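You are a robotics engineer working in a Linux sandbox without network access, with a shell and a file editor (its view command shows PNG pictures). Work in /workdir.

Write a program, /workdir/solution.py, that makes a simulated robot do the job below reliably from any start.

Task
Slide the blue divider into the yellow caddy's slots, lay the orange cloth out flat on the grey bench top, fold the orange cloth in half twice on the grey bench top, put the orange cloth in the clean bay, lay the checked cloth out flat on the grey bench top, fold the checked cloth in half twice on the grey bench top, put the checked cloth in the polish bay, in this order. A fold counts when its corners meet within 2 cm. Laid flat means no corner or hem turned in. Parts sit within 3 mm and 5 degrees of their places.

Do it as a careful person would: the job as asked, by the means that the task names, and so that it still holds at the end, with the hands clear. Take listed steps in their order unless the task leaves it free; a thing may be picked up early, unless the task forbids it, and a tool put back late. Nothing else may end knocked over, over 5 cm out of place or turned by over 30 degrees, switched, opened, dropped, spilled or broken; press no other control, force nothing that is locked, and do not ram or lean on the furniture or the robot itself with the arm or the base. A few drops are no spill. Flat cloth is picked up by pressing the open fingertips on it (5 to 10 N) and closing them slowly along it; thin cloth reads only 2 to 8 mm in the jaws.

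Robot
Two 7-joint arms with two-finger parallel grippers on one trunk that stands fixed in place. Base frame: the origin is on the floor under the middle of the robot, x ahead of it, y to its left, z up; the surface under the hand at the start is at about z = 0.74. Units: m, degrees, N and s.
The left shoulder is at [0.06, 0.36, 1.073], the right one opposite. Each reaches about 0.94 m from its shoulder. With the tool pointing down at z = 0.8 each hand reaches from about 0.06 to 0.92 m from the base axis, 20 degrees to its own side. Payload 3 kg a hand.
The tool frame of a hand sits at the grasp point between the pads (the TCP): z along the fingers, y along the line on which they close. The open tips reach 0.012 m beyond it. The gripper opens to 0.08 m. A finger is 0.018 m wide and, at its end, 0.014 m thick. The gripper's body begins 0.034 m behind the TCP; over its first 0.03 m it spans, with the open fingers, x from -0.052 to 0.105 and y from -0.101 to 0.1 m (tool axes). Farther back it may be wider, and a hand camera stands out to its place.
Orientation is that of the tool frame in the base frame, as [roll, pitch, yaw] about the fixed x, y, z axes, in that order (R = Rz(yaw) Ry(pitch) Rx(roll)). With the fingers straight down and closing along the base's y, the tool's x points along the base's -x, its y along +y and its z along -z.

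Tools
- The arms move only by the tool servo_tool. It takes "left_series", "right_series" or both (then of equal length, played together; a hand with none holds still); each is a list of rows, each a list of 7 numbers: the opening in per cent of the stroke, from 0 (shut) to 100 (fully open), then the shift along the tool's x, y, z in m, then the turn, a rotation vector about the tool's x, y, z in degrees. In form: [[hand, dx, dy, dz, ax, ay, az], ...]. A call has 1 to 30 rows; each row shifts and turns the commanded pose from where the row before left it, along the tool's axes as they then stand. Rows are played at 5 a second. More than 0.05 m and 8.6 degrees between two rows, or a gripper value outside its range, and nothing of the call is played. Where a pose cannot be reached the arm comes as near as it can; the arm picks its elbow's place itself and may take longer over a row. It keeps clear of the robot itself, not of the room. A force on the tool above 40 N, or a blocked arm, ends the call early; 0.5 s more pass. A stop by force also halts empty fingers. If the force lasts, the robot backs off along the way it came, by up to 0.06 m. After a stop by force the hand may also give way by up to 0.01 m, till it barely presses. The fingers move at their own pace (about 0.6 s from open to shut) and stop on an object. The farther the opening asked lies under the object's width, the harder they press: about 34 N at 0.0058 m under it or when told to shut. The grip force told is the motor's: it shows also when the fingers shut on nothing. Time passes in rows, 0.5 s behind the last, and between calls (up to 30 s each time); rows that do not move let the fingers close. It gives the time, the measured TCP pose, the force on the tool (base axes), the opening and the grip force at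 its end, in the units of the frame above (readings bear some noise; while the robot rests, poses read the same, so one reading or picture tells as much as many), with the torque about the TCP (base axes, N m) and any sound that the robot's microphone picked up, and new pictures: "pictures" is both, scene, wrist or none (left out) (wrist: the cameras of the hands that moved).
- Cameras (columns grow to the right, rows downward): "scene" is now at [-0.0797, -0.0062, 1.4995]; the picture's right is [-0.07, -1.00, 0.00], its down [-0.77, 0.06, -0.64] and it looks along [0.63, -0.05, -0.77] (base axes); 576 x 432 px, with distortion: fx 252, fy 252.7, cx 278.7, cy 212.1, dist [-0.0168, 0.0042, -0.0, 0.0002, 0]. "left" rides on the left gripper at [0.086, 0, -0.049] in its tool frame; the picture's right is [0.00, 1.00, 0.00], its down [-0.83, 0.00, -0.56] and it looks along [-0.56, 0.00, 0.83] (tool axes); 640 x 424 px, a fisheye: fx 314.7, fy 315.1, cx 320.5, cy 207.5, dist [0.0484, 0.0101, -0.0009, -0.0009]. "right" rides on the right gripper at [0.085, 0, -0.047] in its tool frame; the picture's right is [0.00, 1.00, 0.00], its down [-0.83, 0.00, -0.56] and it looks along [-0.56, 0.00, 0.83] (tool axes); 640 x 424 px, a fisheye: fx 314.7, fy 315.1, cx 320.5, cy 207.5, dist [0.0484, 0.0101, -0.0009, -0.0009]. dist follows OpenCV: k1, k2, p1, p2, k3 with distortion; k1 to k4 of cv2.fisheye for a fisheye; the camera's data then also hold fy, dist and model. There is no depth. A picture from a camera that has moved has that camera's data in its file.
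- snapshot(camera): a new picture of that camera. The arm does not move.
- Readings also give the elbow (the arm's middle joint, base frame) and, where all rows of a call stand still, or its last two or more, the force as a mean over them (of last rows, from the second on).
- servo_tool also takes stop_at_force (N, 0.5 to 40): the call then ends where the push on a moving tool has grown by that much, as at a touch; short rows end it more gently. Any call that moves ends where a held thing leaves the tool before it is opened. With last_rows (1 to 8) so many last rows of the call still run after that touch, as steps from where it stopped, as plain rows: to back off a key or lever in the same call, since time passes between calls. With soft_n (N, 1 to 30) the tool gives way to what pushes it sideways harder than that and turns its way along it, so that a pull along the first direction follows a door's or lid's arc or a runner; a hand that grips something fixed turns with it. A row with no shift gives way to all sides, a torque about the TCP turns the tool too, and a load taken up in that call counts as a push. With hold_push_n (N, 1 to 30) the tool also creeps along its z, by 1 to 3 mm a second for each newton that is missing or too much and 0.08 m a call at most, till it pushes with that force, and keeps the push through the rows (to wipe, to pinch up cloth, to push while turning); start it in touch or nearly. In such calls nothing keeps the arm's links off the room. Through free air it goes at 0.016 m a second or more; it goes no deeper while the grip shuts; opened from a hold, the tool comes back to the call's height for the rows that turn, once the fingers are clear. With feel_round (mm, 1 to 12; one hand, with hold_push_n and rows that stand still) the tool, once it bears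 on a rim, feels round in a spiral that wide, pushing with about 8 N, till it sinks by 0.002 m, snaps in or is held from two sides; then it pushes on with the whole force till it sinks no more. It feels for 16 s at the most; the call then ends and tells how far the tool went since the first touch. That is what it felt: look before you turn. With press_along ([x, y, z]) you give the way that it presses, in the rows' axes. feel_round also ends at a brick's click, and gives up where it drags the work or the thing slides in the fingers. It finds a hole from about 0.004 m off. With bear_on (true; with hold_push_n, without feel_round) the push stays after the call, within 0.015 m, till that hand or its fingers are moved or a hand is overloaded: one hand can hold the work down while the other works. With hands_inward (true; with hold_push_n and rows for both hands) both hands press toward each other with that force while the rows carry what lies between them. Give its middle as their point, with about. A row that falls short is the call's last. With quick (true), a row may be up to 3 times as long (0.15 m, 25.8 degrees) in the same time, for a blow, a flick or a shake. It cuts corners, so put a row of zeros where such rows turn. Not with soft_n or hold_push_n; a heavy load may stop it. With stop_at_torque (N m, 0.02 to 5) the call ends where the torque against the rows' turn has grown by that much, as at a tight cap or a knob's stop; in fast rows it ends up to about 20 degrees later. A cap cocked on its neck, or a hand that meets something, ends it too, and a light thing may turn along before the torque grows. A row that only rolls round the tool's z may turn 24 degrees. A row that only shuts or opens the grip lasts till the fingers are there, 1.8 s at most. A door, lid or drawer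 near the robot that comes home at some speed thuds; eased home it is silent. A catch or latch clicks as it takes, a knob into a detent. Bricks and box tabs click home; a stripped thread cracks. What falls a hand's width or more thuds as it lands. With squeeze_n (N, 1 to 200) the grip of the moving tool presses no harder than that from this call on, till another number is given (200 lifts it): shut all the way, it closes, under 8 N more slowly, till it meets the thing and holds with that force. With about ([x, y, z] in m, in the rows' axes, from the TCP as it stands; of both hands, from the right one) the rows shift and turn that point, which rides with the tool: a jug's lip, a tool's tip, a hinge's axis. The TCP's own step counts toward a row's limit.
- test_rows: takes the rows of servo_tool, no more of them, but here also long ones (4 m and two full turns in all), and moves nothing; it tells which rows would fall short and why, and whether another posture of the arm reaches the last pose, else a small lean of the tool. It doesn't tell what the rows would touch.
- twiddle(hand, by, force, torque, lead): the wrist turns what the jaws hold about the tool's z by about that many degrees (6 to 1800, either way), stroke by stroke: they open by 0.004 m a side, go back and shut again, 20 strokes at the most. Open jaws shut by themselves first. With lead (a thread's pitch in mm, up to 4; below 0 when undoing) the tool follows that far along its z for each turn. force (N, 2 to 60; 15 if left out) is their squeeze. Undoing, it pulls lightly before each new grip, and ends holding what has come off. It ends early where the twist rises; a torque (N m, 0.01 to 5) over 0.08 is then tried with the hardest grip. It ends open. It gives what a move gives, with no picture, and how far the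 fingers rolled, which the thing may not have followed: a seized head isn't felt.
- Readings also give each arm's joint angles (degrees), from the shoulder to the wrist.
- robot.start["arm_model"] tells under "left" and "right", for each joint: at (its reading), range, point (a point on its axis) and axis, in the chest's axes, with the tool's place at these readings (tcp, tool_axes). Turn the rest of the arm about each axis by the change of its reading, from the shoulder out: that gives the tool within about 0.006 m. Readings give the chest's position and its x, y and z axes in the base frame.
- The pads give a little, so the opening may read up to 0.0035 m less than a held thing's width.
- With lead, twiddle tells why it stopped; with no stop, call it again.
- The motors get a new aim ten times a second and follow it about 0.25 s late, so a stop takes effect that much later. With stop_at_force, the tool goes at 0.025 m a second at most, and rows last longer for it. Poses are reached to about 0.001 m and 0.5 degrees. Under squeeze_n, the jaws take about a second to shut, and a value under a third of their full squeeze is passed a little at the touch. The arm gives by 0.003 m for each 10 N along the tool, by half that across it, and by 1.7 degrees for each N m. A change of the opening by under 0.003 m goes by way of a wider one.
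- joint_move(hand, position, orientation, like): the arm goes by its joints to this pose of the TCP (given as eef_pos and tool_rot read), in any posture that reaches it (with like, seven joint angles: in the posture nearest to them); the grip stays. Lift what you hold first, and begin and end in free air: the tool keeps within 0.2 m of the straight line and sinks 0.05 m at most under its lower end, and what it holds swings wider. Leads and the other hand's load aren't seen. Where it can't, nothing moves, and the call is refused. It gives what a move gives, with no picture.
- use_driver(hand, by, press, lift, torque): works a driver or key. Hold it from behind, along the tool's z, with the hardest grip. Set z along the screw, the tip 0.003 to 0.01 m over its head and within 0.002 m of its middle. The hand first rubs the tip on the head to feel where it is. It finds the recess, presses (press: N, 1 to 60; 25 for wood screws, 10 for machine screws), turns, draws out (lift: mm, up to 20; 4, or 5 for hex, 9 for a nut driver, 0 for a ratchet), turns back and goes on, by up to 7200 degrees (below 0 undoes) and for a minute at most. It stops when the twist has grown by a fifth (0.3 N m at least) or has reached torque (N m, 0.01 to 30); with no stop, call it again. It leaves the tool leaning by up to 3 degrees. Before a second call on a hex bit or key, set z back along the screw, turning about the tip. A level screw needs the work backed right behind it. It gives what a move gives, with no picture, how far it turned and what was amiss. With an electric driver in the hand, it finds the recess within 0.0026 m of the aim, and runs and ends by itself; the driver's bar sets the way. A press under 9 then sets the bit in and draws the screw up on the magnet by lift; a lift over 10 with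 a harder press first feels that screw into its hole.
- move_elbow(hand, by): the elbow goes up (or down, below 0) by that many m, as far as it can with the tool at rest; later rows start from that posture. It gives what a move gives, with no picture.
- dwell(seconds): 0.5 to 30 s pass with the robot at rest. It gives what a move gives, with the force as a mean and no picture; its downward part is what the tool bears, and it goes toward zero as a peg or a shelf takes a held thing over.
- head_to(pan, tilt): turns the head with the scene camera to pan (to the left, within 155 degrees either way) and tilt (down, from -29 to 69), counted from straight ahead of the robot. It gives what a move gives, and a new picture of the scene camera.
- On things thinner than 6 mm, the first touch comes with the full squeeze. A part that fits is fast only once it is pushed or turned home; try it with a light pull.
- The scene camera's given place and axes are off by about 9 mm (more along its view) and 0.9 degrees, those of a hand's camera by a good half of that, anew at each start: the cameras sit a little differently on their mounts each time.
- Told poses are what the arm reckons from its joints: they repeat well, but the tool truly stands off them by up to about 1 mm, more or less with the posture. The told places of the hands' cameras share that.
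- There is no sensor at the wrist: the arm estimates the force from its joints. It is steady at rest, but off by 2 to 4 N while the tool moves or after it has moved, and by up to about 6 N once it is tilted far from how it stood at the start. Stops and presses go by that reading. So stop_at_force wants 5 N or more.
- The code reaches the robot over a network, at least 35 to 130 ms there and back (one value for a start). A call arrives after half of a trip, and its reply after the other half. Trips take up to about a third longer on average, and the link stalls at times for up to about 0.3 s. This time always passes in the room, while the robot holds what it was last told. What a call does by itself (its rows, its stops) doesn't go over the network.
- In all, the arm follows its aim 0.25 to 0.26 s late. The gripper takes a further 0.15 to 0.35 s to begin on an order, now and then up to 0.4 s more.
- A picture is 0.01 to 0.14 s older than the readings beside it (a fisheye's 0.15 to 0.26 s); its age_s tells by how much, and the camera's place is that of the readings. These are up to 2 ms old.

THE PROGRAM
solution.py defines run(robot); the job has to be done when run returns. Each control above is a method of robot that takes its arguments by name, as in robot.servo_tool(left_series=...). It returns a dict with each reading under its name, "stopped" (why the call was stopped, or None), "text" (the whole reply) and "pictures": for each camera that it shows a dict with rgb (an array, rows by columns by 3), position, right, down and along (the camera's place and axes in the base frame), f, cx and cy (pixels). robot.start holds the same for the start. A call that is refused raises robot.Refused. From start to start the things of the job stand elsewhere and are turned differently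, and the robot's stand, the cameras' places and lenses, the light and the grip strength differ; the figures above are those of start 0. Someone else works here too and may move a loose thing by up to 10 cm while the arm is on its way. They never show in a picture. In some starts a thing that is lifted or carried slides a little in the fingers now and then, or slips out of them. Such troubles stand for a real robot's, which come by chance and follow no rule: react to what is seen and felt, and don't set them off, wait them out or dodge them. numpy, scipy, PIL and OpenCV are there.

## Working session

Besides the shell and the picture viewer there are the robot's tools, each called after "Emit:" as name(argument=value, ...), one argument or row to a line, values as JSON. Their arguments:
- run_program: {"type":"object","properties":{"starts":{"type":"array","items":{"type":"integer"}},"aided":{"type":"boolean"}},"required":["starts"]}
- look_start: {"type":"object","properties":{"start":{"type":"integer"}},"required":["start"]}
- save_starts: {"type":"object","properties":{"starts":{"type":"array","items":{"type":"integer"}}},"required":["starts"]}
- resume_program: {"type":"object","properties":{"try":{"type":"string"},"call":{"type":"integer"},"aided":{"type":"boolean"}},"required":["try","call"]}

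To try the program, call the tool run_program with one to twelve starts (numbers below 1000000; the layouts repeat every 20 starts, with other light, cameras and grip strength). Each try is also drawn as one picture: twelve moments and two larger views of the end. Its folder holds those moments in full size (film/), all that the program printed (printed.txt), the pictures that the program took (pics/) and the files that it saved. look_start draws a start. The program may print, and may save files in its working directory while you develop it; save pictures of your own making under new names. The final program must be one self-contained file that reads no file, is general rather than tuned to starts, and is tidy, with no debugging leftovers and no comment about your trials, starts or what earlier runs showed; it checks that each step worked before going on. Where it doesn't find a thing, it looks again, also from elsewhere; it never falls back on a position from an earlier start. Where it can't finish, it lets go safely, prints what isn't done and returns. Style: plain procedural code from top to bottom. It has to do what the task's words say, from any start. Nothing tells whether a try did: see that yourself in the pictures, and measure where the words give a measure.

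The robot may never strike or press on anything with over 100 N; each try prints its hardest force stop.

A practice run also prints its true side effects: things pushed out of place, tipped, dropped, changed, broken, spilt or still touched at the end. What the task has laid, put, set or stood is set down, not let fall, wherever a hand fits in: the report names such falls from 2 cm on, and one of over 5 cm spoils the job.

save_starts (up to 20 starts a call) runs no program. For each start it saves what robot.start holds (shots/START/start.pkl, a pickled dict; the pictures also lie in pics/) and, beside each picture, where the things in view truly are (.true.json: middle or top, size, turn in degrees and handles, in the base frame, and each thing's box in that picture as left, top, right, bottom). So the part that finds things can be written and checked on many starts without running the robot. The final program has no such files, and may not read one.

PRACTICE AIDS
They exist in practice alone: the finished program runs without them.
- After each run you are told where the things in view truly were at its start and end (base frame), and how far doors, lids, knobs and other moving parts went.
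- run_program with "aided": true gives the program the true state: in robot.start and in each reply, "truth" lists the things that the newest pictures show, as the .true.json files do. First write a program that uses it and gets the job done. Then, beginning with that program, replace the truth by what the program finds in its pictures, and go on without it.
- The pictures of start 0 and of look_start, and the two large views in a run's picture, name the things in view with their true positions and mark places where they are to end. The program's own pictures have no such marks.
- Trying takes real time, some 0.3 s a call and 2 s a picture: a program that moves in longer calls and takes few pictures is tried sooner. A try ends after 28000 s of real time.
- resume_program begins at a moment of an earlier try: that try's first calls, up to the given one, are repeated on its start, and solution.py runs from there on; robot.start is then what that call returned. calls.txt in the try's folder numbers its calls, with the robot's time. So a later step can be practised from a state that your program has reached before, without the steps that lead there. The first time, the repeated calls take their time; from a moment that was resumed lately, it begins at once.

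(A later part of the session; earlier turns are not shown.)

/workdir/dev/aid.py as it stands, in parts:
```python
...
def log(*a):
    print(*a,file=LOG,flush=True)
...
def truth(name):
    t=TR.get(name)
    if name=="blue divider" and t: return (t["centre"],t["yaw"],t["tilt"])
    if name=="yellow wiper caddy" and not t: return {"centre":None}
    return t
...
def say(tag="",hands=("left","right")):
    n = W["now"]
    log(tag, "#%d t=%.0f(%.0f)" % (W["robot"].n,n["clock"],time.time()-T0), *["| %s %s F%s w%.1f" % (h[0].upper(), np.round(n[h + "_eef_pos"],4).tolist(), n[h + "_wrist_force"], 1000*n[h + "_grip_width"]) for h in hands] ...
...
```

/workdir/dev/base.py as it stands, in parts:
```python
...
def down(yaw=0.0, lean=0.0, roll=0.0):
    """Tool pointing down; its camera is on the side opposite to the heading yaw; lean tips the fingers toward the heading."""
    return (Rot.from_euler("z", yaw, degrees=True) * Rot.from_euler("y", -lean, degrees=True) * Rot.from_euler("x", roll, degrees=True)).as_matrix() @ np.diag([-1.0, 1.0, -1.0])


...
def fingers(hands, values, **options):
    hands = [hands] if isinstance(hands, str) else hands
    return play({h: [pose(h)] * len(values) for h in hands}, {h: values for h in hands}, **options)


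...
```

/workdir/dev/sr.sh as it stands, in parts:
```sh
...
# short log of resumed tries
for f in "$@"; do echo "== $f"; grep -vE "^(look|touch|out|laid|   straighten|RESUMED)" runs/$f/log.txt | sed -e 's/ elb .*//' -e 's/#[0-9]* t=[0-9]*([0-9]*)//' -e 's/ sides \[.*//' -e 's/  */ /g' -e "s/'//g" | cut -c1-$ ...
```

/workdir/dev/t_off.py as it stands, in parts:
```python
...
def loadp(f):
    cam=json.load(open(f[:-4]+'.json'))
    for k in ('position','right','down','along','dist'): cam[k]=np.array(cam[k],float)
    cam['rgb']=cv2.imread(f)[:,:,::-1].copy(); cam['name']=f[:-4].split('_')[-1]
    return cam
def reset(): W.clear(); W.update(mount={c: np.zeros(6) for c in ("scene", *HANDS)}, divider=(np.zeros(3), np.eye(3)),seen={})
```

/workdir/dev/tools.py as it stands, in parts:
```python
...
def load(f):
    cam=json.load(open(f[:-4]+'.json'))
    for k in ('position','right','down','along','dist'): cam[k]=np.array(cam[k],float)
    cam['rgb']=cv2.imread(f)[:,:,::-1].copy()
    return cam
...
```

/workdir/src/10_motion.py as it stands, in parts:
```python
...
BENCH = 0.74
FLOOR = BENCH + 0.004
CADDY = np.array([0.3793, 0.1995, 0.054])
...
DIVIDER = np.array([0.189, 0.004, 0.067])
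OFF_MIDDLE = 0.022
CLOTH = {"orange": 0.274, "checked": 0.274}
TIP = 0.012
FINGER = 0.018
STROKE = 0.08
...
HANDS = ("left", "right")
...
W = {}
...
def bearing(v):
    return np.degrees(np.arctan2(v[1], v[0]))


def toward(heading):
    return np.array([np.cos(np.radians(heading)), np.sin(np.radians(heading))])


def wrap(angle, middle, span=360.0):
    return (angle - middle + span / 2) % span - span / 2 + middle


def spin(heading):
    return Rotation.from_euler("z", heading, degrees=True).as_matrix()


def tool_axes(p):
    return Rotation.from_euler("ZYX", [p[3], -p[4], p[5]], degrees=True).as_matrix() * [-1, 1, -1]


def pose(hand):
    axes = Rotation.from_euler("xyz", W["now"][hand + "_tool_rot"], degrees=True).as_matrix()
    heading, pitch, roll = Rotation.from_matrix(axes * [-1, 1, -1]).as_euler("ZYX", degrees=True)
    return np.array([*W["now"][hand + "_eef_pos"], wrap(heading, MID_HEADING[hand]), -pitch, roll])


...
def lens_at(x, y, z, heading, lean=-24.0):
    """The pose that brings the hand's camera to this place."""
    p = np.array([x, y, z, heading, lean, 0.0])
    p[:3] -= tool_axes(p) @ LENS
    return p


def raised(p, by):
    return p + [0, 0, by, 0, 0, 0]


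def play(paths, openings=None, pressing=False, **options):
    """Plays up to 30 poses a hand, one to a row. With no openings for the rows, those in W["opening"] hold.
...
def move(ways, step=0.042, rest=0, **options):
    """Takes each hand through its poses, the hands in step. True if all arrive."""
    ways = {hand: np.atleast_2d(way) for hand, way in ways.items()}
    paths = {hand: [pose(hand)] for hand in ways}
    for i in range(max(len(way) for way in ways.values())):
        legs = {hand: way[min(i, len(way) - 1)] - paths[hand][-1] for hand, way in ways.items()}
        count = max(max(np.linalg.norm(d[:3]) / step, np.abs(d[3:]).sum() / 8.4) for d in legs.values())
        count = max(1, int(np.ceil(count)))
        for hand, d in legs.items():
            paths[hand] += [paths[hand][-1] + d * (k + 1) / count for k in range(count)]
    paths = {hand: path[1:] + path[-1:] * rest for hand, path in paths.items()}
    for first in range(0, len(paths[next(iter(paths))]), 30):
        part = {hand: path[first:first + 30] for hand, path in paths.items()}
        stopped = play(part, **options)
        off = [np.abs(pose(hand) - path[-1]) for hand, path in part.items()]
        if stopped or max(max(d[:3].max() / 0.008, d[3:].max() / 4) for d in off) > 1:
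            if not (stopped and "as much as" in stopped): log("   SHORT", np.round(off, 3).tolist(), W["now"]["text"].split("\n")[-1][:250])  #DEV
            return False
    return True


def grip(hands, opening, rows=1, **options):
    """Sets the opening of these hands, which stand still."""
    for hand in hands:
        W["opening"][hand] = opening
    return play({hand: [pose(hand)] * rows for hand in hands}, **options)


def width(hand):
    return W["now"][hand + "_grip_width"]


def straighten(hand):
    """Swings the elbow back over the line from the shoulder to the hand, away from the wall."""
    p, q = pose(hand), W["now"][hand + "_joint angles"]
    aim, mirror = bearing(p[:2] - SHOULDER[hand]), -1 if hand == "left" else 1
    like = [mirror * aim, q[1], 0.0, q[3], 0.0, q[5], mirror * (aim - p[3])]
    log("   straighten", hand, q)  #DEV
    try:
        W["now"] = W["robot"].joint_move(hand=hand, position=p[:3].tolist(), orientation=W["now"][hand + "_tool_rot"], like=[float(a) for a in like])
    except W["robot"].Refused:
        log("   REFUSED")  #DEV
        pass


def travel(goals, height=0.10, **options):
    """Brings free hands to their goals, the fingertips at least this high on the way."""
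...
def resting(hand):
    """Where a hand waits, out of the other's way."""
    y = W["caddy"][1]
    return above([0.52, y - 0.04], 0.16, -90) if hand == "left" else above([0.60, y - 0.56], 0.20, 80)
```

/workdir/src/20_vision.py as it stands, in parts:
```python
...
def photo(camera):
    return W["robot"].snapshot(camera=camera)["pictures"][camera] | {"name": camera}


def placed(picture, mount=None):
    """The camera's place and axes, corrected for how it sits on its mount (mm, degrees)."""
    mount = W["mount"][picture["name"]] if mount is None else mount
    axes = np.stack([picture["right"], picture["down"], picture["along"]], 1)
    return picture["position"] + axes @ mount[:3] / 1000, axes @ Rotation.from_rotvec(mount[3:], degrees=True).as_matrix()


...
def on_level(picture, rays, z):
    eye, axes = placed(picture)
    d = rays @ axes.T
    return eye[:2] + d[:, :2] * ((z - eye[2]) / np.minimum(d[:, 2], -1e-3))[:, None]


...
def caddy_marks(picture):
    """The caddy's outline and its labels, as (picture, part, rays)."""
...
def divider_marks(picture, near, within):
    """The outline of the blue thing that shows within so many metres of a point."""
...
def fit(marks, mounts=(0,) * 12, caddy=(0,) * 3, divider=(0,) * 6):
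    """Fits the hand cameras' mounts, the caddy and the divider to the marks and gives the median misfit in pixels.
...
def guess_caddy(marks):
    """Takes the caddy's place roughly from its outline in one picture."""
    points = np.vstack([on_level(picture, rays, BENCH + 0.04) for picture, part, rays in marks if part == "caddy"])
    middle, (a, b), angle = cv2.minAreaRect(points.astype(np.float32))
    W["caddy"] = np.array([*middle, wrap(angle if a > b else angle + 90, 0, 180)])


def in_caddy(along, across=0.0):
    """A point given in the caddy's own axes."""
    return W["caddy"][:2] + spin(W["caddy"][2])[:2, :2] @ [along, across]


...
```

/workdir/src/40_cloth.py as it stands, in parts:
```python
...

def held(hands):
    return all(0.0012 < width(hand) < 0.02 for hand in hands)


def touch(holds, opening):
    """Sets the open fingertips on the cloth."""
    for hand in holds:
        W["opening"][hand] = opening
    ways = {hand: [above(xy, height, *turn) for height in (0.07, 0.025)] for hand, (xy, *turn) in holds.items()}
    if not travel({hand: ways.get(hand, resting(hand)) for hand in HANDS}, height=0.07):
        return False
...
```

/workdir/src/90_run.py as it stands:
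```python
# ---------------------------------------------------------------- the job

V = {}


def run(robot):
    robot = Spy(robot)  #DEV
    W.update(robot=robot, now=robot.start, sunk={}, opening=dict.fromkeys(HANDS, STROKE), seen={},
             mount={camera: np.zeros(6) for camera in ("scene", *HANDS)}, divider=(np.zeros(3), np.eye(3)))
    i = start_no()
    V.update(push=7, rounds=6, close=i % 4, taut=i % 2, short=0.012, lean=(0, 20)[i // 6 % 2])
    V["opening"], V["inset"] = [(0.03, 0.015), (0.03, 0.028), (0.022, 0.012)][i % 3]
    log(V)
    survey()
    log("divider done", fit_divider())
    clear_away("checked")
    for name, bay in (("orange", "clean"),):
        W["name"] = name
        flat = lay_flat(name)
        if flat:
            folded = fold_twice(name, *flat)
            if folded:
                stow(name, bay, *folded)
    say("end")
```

```bash
cd /workdir; ls runs/007_start0/pics | grep png | head -22 | tr '\n' ' '; cat dev/t_off.py; cat dev/pm.py | head -30; for s in 4 9; do grep -E '^(held|aimed|pushed|blocked|seated|   STOP)' runs/006_start$s/log.txt | sed -e 's/ elb .*//' -e 's/  */ /g' -e "s/\['caddy.*divider'\]//" | cut -c1-200 | head -6; done;  for s in 10 11; do grep -E '^(held|aimed|pushed|blocked|seated|   STOP)' runs/007_start$s/log.txt | sed -e 's/ elb .*//' -e 's/  */ /g' | cut -c1-200 | head -9; done
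```

```text
000_left.png 000_right.png 000_scene.png 002_left.png 003_right.png 006_left.png 007_right.png 009_left.png 010_right.png 013_left.png 016_left.png 018_left.png 024_left.png 026_left.png 029_left.png 031_left.png 033_left.png 037_left.png 039_left.png 042_left.png 044_left.png 049_left.png import os; os.chdir('/tmp')
import sys,pickle,json,glob,time
exec(''.join(open(f).read() for f in sorted(glob.glob('/workdir/src/[0-8]*.py'))))
def log(*a): print(*a)
def loadp(f):
    cam=json.load(open(f[:-4]+'.json'))
    for k in ('position','right','down','along','dist'): cam[k]=np.array(cam[k],float)
    cam['rgb']=cv2.imread(f)[:,:,::-1].copy(); cam['name']=f[:-4].split('_')[-1]
    return cam
def reset(): W.clear(); W.update(mount={c: np.zeros(6) for c in ("scene", *HANDS)}, divider=(np.zeros(3), np.eye(3)),seen={})
# montage of program pictures: pm.py RUN:START:NNN_cam ...  (env C, S)
import sys,os
from PIL import Image,ImageDraw
C=int(os.environ.get('C',3)); S=float(os.environ.get('S',0.8)); w,h=int(640*S),int(424*S)
ims=[]
for a in sys.argv[1:]:
    r,s,k=a.split(':'); d='/workdir/runs/%03d_start%s/'%(int(r),s)
    f=d+('pics/%s.png'%k if '_' in k else 'top%02d.png'%int(k))
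    im=Image.open(f).convert('RGB'); im.thumbnail((w,h)); ImageDraw.Draw(im).text((4,4),a); ims.append(im)
m=Image.new('RGB',(w*C,h*((len(ims)+C-1)//C)))
for i,im in enumerate(ims): m.paste(im,(w*(i%C),h*(i//C)))
m.save('/workdir/view/m.png')
 STOP call 19 stopped in row 5 (left hand): the held thing left the tool; the commanded pose is now the measured one
held 0.65  caddy [ 0.5248 0.201 -0.0456] div [0.5263 0.1969 0.8484] [-0.0027 0.0001 0.0187] [-90.1 0.4 -0.1] ([0.526, 0.2, 0.85], -180.0, 0)
aimed #34 t=53(83) | L [0.5257, 0.2038, 0.8546] F[-1.0, -0.2, -2.5] w3.5
blocked #35 t=55(86) | L [0.5253, 0.2025, 0.846] F[-0.9, -1.7, -2.9] w3.5
held 0.62  caddy [ 0.5247 0.2009 -0.0767] div [0.525 0.2011 0.8502] [-0.0023 0.0001 0.0184] [-90.1 0.5 -0.2] ([0.525, 0.204, 0.851], -180.0, 0)
aimed #42 t=62(100) | L [0.5248, 0.2041, 0.8537] F[2.0, 0.4, -0.4] w3.5
held 0.91  caddy [ 0.5235 0.2018 -0.4662] div [0.5249 0.1988 0.8498] [-0.0025 -0. 0.0183] [-90.5 0.6 -0.1] ([0.525, 0.201, 0.851], -180.0, 0)
aimed #25 t=38(64) | L [0.5235, 0.2054, 0.8531] F[-0.7, -1.0, -0.8] w3.6
blocked #26 t=40(67) | L [0.5236, 0.2047, 0.8463] F[-0.4, -1.4, 1.6] w3.6
held 0.71  caddy [0.5241 0.2024 0.0377] div [0.5238 0.2015 0.8505] [-0.0029 -0. 0.0181] [-90. 0.9 -0.3] ([0.524, 0.204, 0.852], 180.0, 0)
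aimed #33 t=47(80) | L [0.5243, 0.2055, 0.8529] F[-0.3, -0.3, -0.6] w3.6
blocked #34 t=49(83) | L [0.525, 0.2058, 0.8412] F[-1.2, -0.9, 0.0] w3.6
held 0.58 caddy [ 0.4744 0.1493 -0.0827] div [0.4894 0.3489 0.811 ] [-0.023 0.0002 0.0167] [-90.1 1. -0.3] ([0.489, 0.349, 0.815], -58.0, 1)
held 0.31 caddy [ 0.4744 0.1493 -0.0827] div [0.4895 0.3491 0.8656] [-0.0232 0.0002 0.0185] [-90.1 1.4 -0.4] ([0.489, 0.349, 0.871], -58.0, 1)
held 0.18 caddy [ 0.4756 0.149 -0.0102] div [0.4743 0.148 0.8651] [-0.0246 0.0003 0.0201] [-90. 1.3 -0.4] ([0.474, 0.15, 0.873], -180.0, 2)
held 0.19 caddy [0.4756 0.1494 0.079 ] div [0.4754 0.1492 0.8415] [-0.0248 0.0003 0.0213] [-89.9 1.6 -0.4] ([0.475, 0.151, 0.85], 180.0, 1)
held 0.17 caddy [0.4757 0.1492 0.0296] div [0.4756 0.15 0.8329] [-0.0247 0.0003 0.0213] [-89.9 1.7 -0.5] ([0.476, 0.152, 0.842], 180.0, 1)
aimed [ 0.0004 0.0004 0.0007 -0.2129] #29 t=41(82) | L [0.4752, 0.1741, 0.8524] F[-2.6, 0.7, 0.5] w3.5
held 0.12 caddy [0.4757 0.1492 0.0296] div [0.4765 0.1483 0.8156] [-0.0246 0.0003 0.0223] [-89.8 1.7 -0.4] ([0.477, 0.151, 0.825], -180.0, 3)
pushed #32 t=46(94) | L [0.4766, 0.1745, 0.8093] F[-1.5, 0.2, 1.6] w3.5
blocked #32 t=46(94) | L [0.4766, 0.1745, 0.8093] F[-1.5, 0.2, 1.6] w3.5
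held 0.18 caddy [ 0.5752 0.2503 -0.2121] div [0.5529 0.4371 0.817 ] [-0.0212 -0. 0.0105] [-90.1 -0.2 -0.6] ([0.551, 0.438, 0.815], -94.0, 0)
held 3.36 caddy [ 0.5752 0.2503 -0.2121] div [0.5545 0.4368 0.8598] [-0.0236 0.0001 0.0185] [-90. -0. -0.6] ([0.551, 0.437, 0.866], -94.0, 1)
held 0.23 caddy [ 0.5701 0.2497 -0.3112] div [0.5756 0.2466 0.8549] [-0.0264 0.0003 0.0309] [-90. -0.5 -0.5] ([0.575, 0.253, 0.873], -180.0, 1)
held 0.27 caddy [ 0.5702 0.2496 -0.407 ] div [0.5704 0.2503 0.8413] [-0.0268 0.0004 0.0322] [-90.1 -0.2 -0.3] ([0.57, 0.257, 0.861], 180.0, 1)
held 0.3 caddy [ 0.5702 0.2492 -0.4483] div [0.5701 0.2495 0.8298] [-0.0271 0.0004 0.0344] [-90.1 0. -0.2] ([0.569, 0.256, 0.852], 180.0, 0)
aimed [ 0.0003 0.0003 0. -0.0435] #29 t=42(82) | L [0.5697, 0.2761, 0.8668] F[0.2, 1.2, -0.2] w3.6
held 0.46 caddy [ 0.5702 0.2492 -0.4483] div [0.5703 0.2496 0.8154] [-0.027 0.0004 0.0349] [-90.2 0.3 -0.1] ([0.57, 0.256, 0.837], 180.0, 0)
pushed #32 t=46(91) | L [0.5704, 0.2758, 0.8418] F[1.0, -0.5, 2.0] w3.6
blocked #32 t=46(91) | L [0.5704, 0.2758, 0.8418] F[1.0, -0.5, 2.0] w3.6
```

```bash
cd /workdir; C=4 S=0.75 python3 dev/pm.py 7:0:018_left 7:0:024_left 7:0:029_left 7:0:033_left 7:11:$(ls runs/007_start11/pics | grep png | sed -n 13p | sed s/.png//) 7:11:$(ls runs/007_start11/pics | grep png | sed -n 14p | sed s/.png//) 7:11:$(ls runs/007_start11/pics | grep png | sed -n 15p | sed s/.png//) 7:11:$(ls runs/007_start11/pics | grep png | sed -n 17p | sed s/.png//); grep -E '^(held|aimed|pushed|blocked|seated|   STOP|divider)' runs/006_start9/log.txt | sed -e 's/ elb .*//' -e 's/  */ /g' -e "s/\['caddy.*divider'\]//" | cut -c1-200 | grep -A3 -B2 STOP; grep -E '^(held|aimed|pushed|blocked|seated|   STOP|divider)' runs/006_start4/log.txt | sed -e 's/ elb .*//' -e 's/  */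 /g' -e "s/\['caddy.*divider'\]//" | cut -c1-200 | grep -A3 -B2 STOP | head -8; python3 - <<'E'
import json,glob
for s in range(20):
    tr={t['name']:t for t in json.load(open(glob.glob('/workdir/shots/%d/pics/*scene*.true.json'%s)[0]))['things']}
    c=tr['yellow wiper caddy']['centre']; d=tr.get('divider rest')
    print(s,[round(d['centre'][i]-c[i],3) for i in (0,1)] if d else None,d and d['yaw'],end=' | ')
print(d)
E
```

```text
divider found 24.97 [0.5343 0.0565 0.78 ] -0.8 ([0.572, 0.053, 1.107], -90.0, 34)
divider done False
 STOP call 158 stopped in row 3 (right hand): the held thing left the tool; the commanded pose is now the measured one
divider found 0.49 [0.4346 0.3702 0.78 ] -0.6 ([0.44, 0.369, 0.78], -91.0, 0)
divider near [0.4346 0.3706 0.78 ] -0.9 ([0.44, 0.369, 0.78], -91.0, 0)
 STOP call 19 stopped in row 5 (left hand): the held thing left the tool; the commanded pose is now the measured one
divider found 0.39 [0.4379 0.3707 0.78 ] -0.8 ([0.438, 0.37, 0.78], -91.0, 0)
divider near [0.4392 0.3713 0.7799] -1.1 ([0.438, 0.37, 0.78], -91.0, 0)
held 0.65  caddy [ 0.5248 0.201 -0.0456] div [0.5263 0.1969 0.8484] [-0.0027 0.0001 0.0187] [-90.1 0.4 -0.1] ([0.526, 0.2, 0.85], -180.0, 0)
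0 [0.014, 0.171] -70.0 | 1 [-0.049, 0.189] -90.0 | 2 [0.014, 0.157] -92.0 | 3 [0.027, 0.198] -110.0 | 4 [-0.085, 0.169] -91.0 | 5 [-0.014, 0.193] -91.0 | 6 [-0.037, 0.149] -96.0 | 7 [0.012, 0.166] -104.0 | 8 [-0.08, 0.151] -103.0 | 9 [-0.065, 0.165] -90.0 | 10 [0.014, 0.199] -58.0 | 11 [-0.024, 0.187] -94.0 | 12 [-0.009, 0.172] -112.0 | 13 [0.018, 0.142] -91.0 | 14 [-0.033, 0.173] -105.0 | 15 [0.022, 0.184] -73.0 | 16 [0.016, 0.198] -104.0 | 17 [-0.053, 0.164] -81.0 | 18 [-0.055, 0.191] -116.0 | 19 [-0.003, 0.193] -109.0 | {'name': 'divider rest', 'centre': [0.572, 0.443, 0.751], 'size': [0.04, 0.1, 0.022], 'yaw': -109.0, 'tilt': 0, 'foot_top_z': [0.74, 0.762], 'box': [114, 227, 140, 256]}
```

View /workdir/view/m.png

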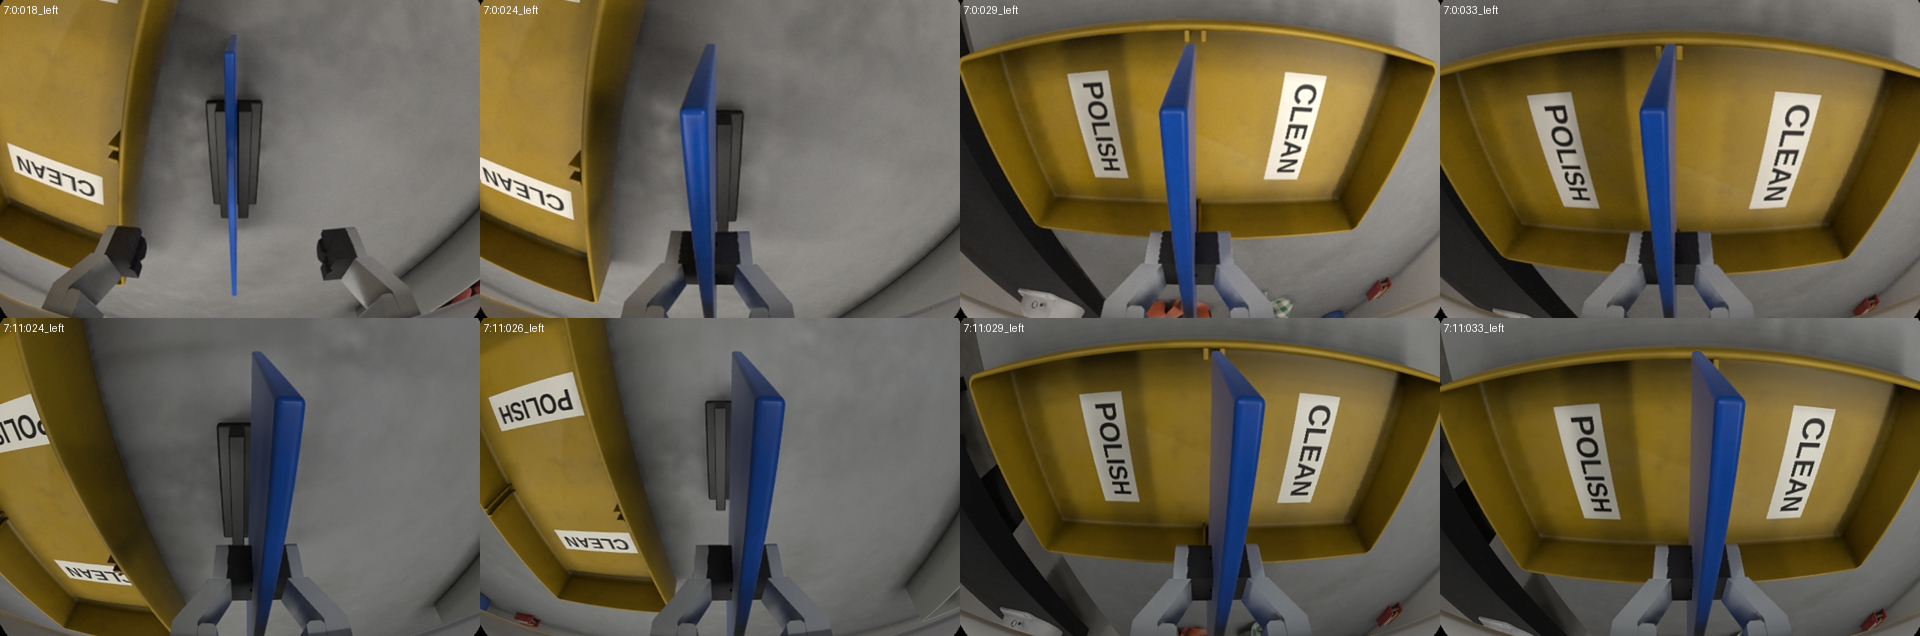

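```bash
cd /workdir; cat > dev/t_end.py <<'E'
exec(open('/workdir/dev/t_off.py').read())
import re
np.set_printoptions(suppress=True,linewidth=200)
def tool(p):
    X=-0.83*p['down']-0.56*p['along']; Z=-0.56*p['down']+0.83*p['along']; return X,Z
for s in range(int(sys.argv[1]),12,2):
    reset(); W['front']=0.2
    d='/workdir/runs/007_start%d/'%s; L=open(d+'log.txt').read()
    tr={t['name']:t for t in json.load(open(glob.glob('/workdir/shots/%d/pics/*scene*.true.json'%s)[0]))['things']}
    ct=np.array(tr['yellow wiper caddy']['centre'][:2]); W['caddy']=np.array([*ct,0.])
    m=re.findall(r'\[([^\]]*)\]',L.split('survey')[1].split('\n')[0]); W['mount']['left']=np.array(m[-2].split(),float)
    near=re.findall(r'divider near \S+ \[([^\]]*)\] (\S+) \(\[([^\]]*)\]',L)[0]
    est=np.array(near[0].split(),float); t0=np.array(near[2].split(','),float); h=float(near[1])
    out='%2d near err along %.1f up %.1f |'%(s,1000*(est-t0)[:2]@toward(h),1000*(est-t0)[2])
    fs=sorted(glob.glob(d+'pics/*_left.png'))[5:]
    held=re.findall(r'\nheld .*\(\[([^\]]*)\], (\S+), (\S+)\)',L)
    k0=len(re.findall(r'divider (found|near)',L.split('\nheld')[0]))
    for k,(t,yaw,tilt) in list(enumerate(held))[:5]:
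        p=loadp(fs[k0+k]); t=np.array(t.split(','),float)
        rays=divider_marks(p,np.array([0,0,0.8]),np.inf)[0][2]
        eye,ax=placed(p); up=np.degrees(np.arctan2(-rays[:,1],rays[:,2])); side=np.arcsin(rays[:,0])
        lowest=rays[up>up.max()-0.15].mean(0)
        mid=(up>-5)&(up<up.max()-3); wide=np.abs(side-np.median(side[up>up.max()-1]))*mid
        upper=up[wide>wide.max()-0.0015].mean()
        if k>=2:
            W['caddy']=np.array([*ct,0.]); e=fit(caddy_marks(p),caddy=(50,50,20))
            corner=on_level(p,lowest[None],t[2]-0.0335)[0]
            out+=' [%.1f %.1f c%s along %.1f]'%(up.max(),upper,np.round(1000*(W['caddy'][:2]-ct),1),1000*((corner[1]-0.0945-W['caddy'][1])-(t[1]-ct[1])-0.0335*0))
        else: out+=' [%.1f %.1f]'%(up.max(),upper)
    print(out,flush=True)
E
python3 dev/t_end.py 0 > /tmp/a0 & python3 dev/t_end.py 1 > /tmp/a1; wait; cat /tmp/a0 /tmp/a1 | sort -n
```

```text
 0 near err along 0.5 up -0.3 | [26.9 9.6] [26.9 9.6] [26.9 10.3 c[ 0.9 -0.5] along -0.4] [26.9 10.2 c[ 0.4 -0.6] along 0.3] [26.9 10.0 c[ 0.3 -0.5] along 0.8]
 1 near err along 2.5 up -0.9 | [24.6 2.6] [24.6 2.7] [24.6 2.7 c[-0.4 -0.7] along -0.4] [24.6 2.6 c[-0.1 -1.8] along -0.4] [24.7 2.7 c[ 0.  -1.5] along -0.2]
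 2 near err along 2.0 up -1.1 | [28.2 9.7] [28.2 9.0] [28.2 9.5 c[0.4 0.5] along -0.5] [28.2 9.3 c[0.1 0.7] along -0.2] [28.3 9.3 c[ 0.2 -0.1] along 0.2]
 3 near err along 0.4 up -0.3 | [24.0 5.8] [24.0 5.6] [24.1 5.5 c[-0.1 -0.5] along 0.8] [24.1 5.7 c[-0.5 -0.1] along 0.2] [24.1 5.6 c[-0.4 -0. ] along 0.4]
 4 near err along 1.5 up -0.9 | [27.3 8.2] [27.3 7.8] [27.4 8.5 c[ 0.8 -0.7] along 0.2] [27.4 8.3 c[ 0.7 -0.6] along -0.1] [27.5 8.3 c[ 1.1 -1.2] along 0.9]
 5 near err along 0.5 up 0.1 | [26.6 5.0] [26.6 4.9] [26.7 5.3 c[-0.  -0.6] along -0.1] [26.7 5.4 c[ 0.3 -0.7] along -0.1] [26.7 5.2 c[-0.1 -0.6] along 0.1]
 6 near err along -1.5 up -0.4 | [27.4 10.4] [27.4 9.3] [27.5 10.4 c[-0.9  1.6] along -0.1] [27.5 10.5 c[-1.1  0.8] along 0.1] [27.5 10.5 c[-1.1  0.9] along 0.5]
 7 near err along 1.0 up -1.2 | [24.2 4.0] [24.2 4.0] [24.2 4.3 c[-0.2 -0.1] along -0.4] [24.2 4.1 c[-0.3 -0.4] along -0.5] [24.2 4.2 c[-0.3 -0.5] along -0.1]
 8 near err along 0.9 up -0.4 | [28.3 8.1] [28.3 8.3] [28.4 8.6 c[ 0.1 -0.5] along 0.6] [28.4 8.6 c[ 0.4 -0.3] along 0.6] [28.4 8.7 c[ 0.5 -0.3] along 0.0]
 9 near err along 0.2 up -1.0 | [29.9 13.1] [29.9 13.8] [29.9 13.6 c[-0.   1.1] along 0.8] [29.9 13.6 c[-0.1  1.2] along 0.3] [29.9 13.7 c[-0.3  1.3] along 0.4]
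10 near err along -0.4 up -0.5 | [28.0 11.8] [28.0 12.0] [28.1 12.2 c[-0.4 -1.1] along 0.3] [28.1 12.3 c[-0.7 -0.8] along 0.3] [28.1 12.2 c[-0.5 -1.1] along 0.5]
11 near err along 2.3 up -0.4 | [29.4 16.9] [29.4 16.5] [29.6 16.8 c[ 0.8 -0.3] along 0.4] [29.4 16.9 c[ 0.6 -0.4] along 0.1] [29.5 16.8 c[ 0.9 -0.9] along 1.2]
```

```bash
cd /workdir; cp src/30_divider.py dev/old_30_divider.py; cp src/40_cloth.py dev/old6_40_cloth.py
cat > src/30_divider.py <<'E'
# ---------------------------------------------------------------- the divider
# W["divider"] is its middle and its axes (along, across, up), W["held"] the same in the left tool's axes.
# It is held off its middle, so that the camera looks straight down its near end onto the caddy's rim.

def divider_heading():
    return bearing(W["divider"][1][:, 0])


def find_divider():
    """Looks for the divider from above with the left hand. True if it is found standing upright."""
    upright = BENCH + 0.006 + DIVIDER[2] / 2
    for offset in ((0, 0.06), (0, 0.30), (0.12, 0.15), (0, -0.15)):
        x, y = W["caddy"][:2] + offset
        picture = view_from("left", lens_at(x, y, 1.18, 0))
        find_caddy(picture)
        marks = divider_marks(picture, np.array([x, y, upright]), 0.45)
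        if marks:
            middle, (a, b), angle = cv2.minAreaRect(on_level(picture, marks[0][2], upright).astype(np.float32))
            W["divider"] = (np.array([*middle, upright]), spin(wrap(angle if a > b else angle + 90, -20, 180)))
            error = fit(marks, divider=(30, 30, 0, 1, 0, 20))
            log("divider found", round(error, 2), np.round(W["divider"][0], 4), round(divider_heading(), 1), truth("blue divider"))  #DEV
            if error < 1.0:
                return True
    return False


def near_end(picture):
    """The ray to the lower corner of the held divider's near end, and the angles at which both its corners show."""
    marks = divider_marks(picture, W["divider"][0], np.inf)
    if not marks:
        return None, np.full(2, np.inf)
    rays = marks[0][2]
    angle = np.degrees(np.arctan2(-rays[:, 1], rays[:, 2]))
    lower = rays[angle > angle.max() - 0.3].mean(0)
    aside = np.abs(rays[:, 0] - lower[0]) * (angle > -10)
    return lower, np.array([angle.max(), angle[aside > aside.max() - 0.0015].mean()])


def take_divider():
    """Grips the upright divider by its top edge and notes how it sits in the fingers."""
    for _ in range(4):
        middle, heading = W["divider"][0], divider_heading()
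        marks = divider_marks(view_from("left", np.array([*(middle[:2] - OFF_MIDDLE * toward(heading)), middle[2] + 0.07, heading, 0, 0])), middle, 0.15)
        if not marks or fit(marks, divider=(30, 30, 0, 1, 0, 20)) > 2:
            return False
        log("divider near", np.round(W["divider"][0], 4), round(divider_heading(), 1), truth("blue divider"))  #DEV
        if np.linalg.norm(W["divider"][0] - middle) < 0.012:
            break
    middle, heading = W["divider"][0], divider_heading()
    W["rest"] = np.array([*(middle[:2] - OFF_MIDDLE * toward(heading)), middle[2] + 0.013, heading, 0, 0])
    W["opening"]["left"] = 0.04
    if move({"left": raised(W["rest"], 0.04)}) and move({"left": W["rest"]}, step=0.005, stop_at_force=10):
        grip(["left"], 0.0, squeeze_n=200)
        picture, hand = photo("left"), pose("left")
        lower, W["angles"] = near_end(picture)
        if lower is not None and 0.001 < width("left") < 0.008:
            corner = on_level(picture, lower[None], middle[2] - DIVIDER[2] / 2)[0]
            middle = np.array([*(corner + DIVIDER[0] / 2 * toward(hand[3])), middle[2]])
            W["held"] = (tool_axes(hand).T @ (middle - hand[:3]), tool_axes(hand).T @ spin(hand[3]))
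            log("gripped", np.round(W["held"][0], 4), np.round(W["angles"], 1), np.round(middle, 4), truth("blue divider"))  #DEV
            if abs(W["held"][0][0] + OFF_MIDDLE) < 0.012:
                return True
    let_go(["left"], 0.04)
    return False


def sits_as_gripped(picture):
    """Whether the divider is still in the fingers and has hardly slid."""
    change = np.abs(near_end(picture)[1] - W["angles"])
    log("held", np.round(change, 1), np.round(W["caddy"], 4), truth("blue divider"))  #DEV
    return width("left") > 0.001 and change[0] < 1.0 and change[1] < 5.0


def holding(xy, height, heading=None):
    """The hand's pose that has the divider level over this place, its lower edge this high over the caddy's rim."""
    axes = spin(W["caddy"][2] - 90 if heading is None else heading) @ W["held"][1].T
    heading, pitch, roll = Rotation.from_matrix(axes * [-1, 1, -1]).as_euler("ZYX", degrees=True)
    middle = np.array([*xy, BENCH + CADDY[2] + height + DIVIDER[2] / 2])
    return np.array([*(middle - axes @ W["held"][0]), heading, -pitch, roll])


def insert_divider():
    """Carries the divider over the caddy, lowers it into the slots and lets go."""
    seat = FLOOR - BENCH - CADDY[2]
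    for way, step in ((raised(W["rest"], 0.09), 0.015), (holding(in_caddy(0), 0.045), 0.03)):
        if not (move({"left": way}, step=step, rest=1) and sits_as_gripped(photo("left"))):
            return False
    for nudge in ((0, 0), (0, 0), (1, 0), (-1, 0), (0, 1.5), (0, -1.5), (2, 0), (-2, 0)):
        for height in (0.015, 0.006, 0.004):
            picture = photo("left")
            if not (find_caddy(picture) and sits_as_gripped(picture)):
                return False
            goal = in_caddy(*np.divide(nudge, 1000))
            move({"left": holding(goal, height)}, step=0.012, rest=1)
        say("aimed", ["left"])  #DEV
        if move({"left": holding(goal, -0.012)}, step=0.002, stop_at_force=6) and sits_as_gripped(photo("left")):
            move({"left": holding(goal, seat - 0.004)}, step=0.004, stop_at_force=10)
            say("pushed", ["left"])  #DEV
            if pose("left")[2] < holding(goal, seat + 0.008)[2]:
                let_go(["left"], 0.04)
                return True
        say("blocked", ["left"])  #DEV
        move({"left": raised(pose("left"), holding(goal, 0.02)[2] - pose("left")[2])}, step=0.015, rest=1)
    return False


def put_back():
    """Stands the divider back on its rest, if the hand still has it, and lets go."""
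    if width("left") > 0.001:
        over = raised(W["rest"], 0.13)
        move({"left": [raised(pose("left"), over[2] - pose("left")[2]), over, raised(over, -0.06)]}, step=0.025, rest=1)
        move({"left": W["rest"]}, step=0.004, stop_at_force=8)
        say("put back", ["left"])  #DEV
        grip(["left"], 0.009)
        aside = np.array([*(0.0015 * toward(W["rest"][3] + 90)), 0, 0, 0, 0])
        move({"left": [pose("left") + side * aside for side in (1, 1, -1, -1, 0)]})
    let_go(["left"], 0.04)


def divider_seated():
    """Looks whether the divider stands in its slots, all the way down."""
    picture = view_from("left", lens_at(*in_caddy(-0.13, 0.02), 1.05, 0, -12))
    find_caddy(picture)
    seat = np.array([*W["caddy"][:2], FLOOR + DIVIDER[2] / 2])
    marks = divider_marks(picture, seat, 0.06)
    if not marks:
        return False
    W["divider"] = (seat, spin(W["caddy"][2] - 90))
    error = fit(marks, divider=(2, 1, 10, 1, 10, 1))
    tilt = np.degrees(np.arccos(min(1.0, W["divider"][1][2, 2])))
    log("seated", round(error, 2), np.round(W["divider"][0] - seat, 4), round(tilt, 1), truth("blue divider"))  #DEV
    return error < 1.5 and np.linalg.norm(W["divider"][0] - seat) < 0.004 and tilt < 4


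def fit_divider():
    for _ in range(7):
        if find_divider() and take_divider() and not insert_divider():
            put_back()
        if divider_seated():
            return True
    return False


E
python3 - <<'E'
p='src/20_vision.py'; s=open(p).read()
s=s.replace('''def placed(picture, mount=None):''','''def view_from(hand, goal):
    """A picture by this hand from this pose, with both hands open and the other one out of the way."""
    W["opening"].update(left=STROKE, right=STROKE)
    goals = {other: resting(other) for other in HANDS} | {hand: goal}
    if not travel(goals, rest=2):
        for other in HANDS:
            travel({other: resting(other)})
        travel(goals, rest=2)
    return photo(hand)


def placed(picture, mount=None):''')
s=s.replace('''def in_caddy(along''','''def find_caddy(picture):
    """Brings the caddy's place up to date, in case it has been moved. False if the picture does not show it well."""
    marks, before = caddy_marks(picture), W["caddy"]
    for afresh in (False, True) if any(part == "caddy" for _, part, _ in marks) else ():
        if afresh:
            guess_caddy(marks)
        if fit(marks, caddy=(50, 50, 20)) < 1.2:
            if np.abs(W["caddy"] - before)[:2].max() > 0.004: log("CADDY MOVED", np.round(before, 4), np.round(W["caddy"], 4))  #DEV
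            return True
    log("NO CADDY")  #DEV
    W["caddy"] = before
    return False


def in_caddy(along''')
open(p,'w').write(s)
p='src/10_motion.py'; s=open(p).read()
old=s[s.index("    for first in range(0, len(paths"):s.index("def grip(")]
new='''    lead = next(iter(paths))
    while paths[lead]:
        part = {hand: path[:30] for hand, path in paths.items()}
        stopped, done = play(part, **options), 30
        off = [np.abs(pose(hand) - path[-1]) for hand, path in part.items()]
        if stopped and "left the tool" in stopped and held(ways):
            # A thick pinch of cloth has only settled in the fingers.
            done = max(1, np.argmin([np.abs(p - pose(lead))[:3].sum() for p in part[lead]]))
        elif stopped or max(max(d[:3].max() / 0.008, d[3:].max() / 4) for d in off) > 1:
            if not (stopped and "as much as" in stopped): log("   SHORT", np.round(off, 3).tolist(), W["now"]["text"].split("\\n")[-1][:250])  #DEV
            return False
        paths = {hand: path[done:] for hand, path in paths.items()}
    return True


'''
s=s.replace(old,new)
s=s.replace('''def straighten(hand):''','''def held(hands):
    return all(0.0012 < width(hand) < 0.02 for hand in hands)


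def let_go(hands, opening=0.035):
    grip(hands, opening)
    move({hand: raised(pose(hand), 0.06) for hand in hands}, step=0.025)


def straighten(hand):''')
s=s.replace('CLOTH = {"orange": 0.274, "checked": 0.274}\n','CLOTH = 0.274\n')
open(p,'w').write(s)
E
grep -n "0.05\b" src/10_motion.py | head
```

```text
(no output)
```

```bash
cd /workdir; ls; ls src dev; wc -l src/*.py; cat build.sh; cat dev/b.sh
```

```text
__pycache__
build.sh
dev
pics
runs
shots
solution.py
src
start0
view
dev:
aid.py
b.sh
base.py
e1.py
e2.py
e3.py
e4.py
fake.py
fake2.py
fake3.py
mkres.py
mont.py
old2_40_cloth.py
old3_40_cloth.py
old4_40_cloth.py
old5_40_cloth.py
old6_40_cloth.py
old_30_divider.py
old_40_cloth.py
pa.sh
pb.sh
pm.py
res.py
sl.sh
sr.sh
t_cal.py
t_col.py
t_div.py
t_div2.py
t_end.py
t_fold.py
t_geo.py
t_grid.py
t_held.py
t_hem.py
t_kind.py
t_lab.py
t_low.py
t_off.py
t_pair.py
t_res.py
t_rounds.py
t_short.py
t_sing.py
t_stop.py
t_stop2.py
t_tips.py
t_tops.py
t_var.py
t_zoom.py
tools.py
vis.py
x10.py
x11.py
x12.py
x13.py
x14.py
x15.py
x16.py
x17.py
x18.py
x19.py
x20.py
x21.py
x7.py
x8.py
x9.py

src:
10_motion.py
20_vision.py
30_divider.py
40_cloth.py
90_run.py
  178 src/10_motion.py
  317 src/20_vision.py
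  143 src/30_divider.py
  493 src/40_cloth.py
   24 src/90_run.py
 1155 total
#!/bin/bash
# build.sh dev [runfile] | final
cd /workdir/src
if [ "$1" = final ]; then cat [0-8]*.py 90_run.py | grep -v '#DEV' > ../solution.py
else cat [0-8]*.py ../dev/aid.py ../dev/res.py ${2:-90_run.py} > ../solution.py; fi
python3 -m py_compile ../solution.py && wc -l ../solution.py
#!/bin/bash
# b.sh xNN "k=v,..."
cd /workdir; ./build.sh dev ../dev/$1.py >/dev/null && echo "OVER=dict($2)" >> solution.py && python3 -m py_compile solution.py && echo built
```

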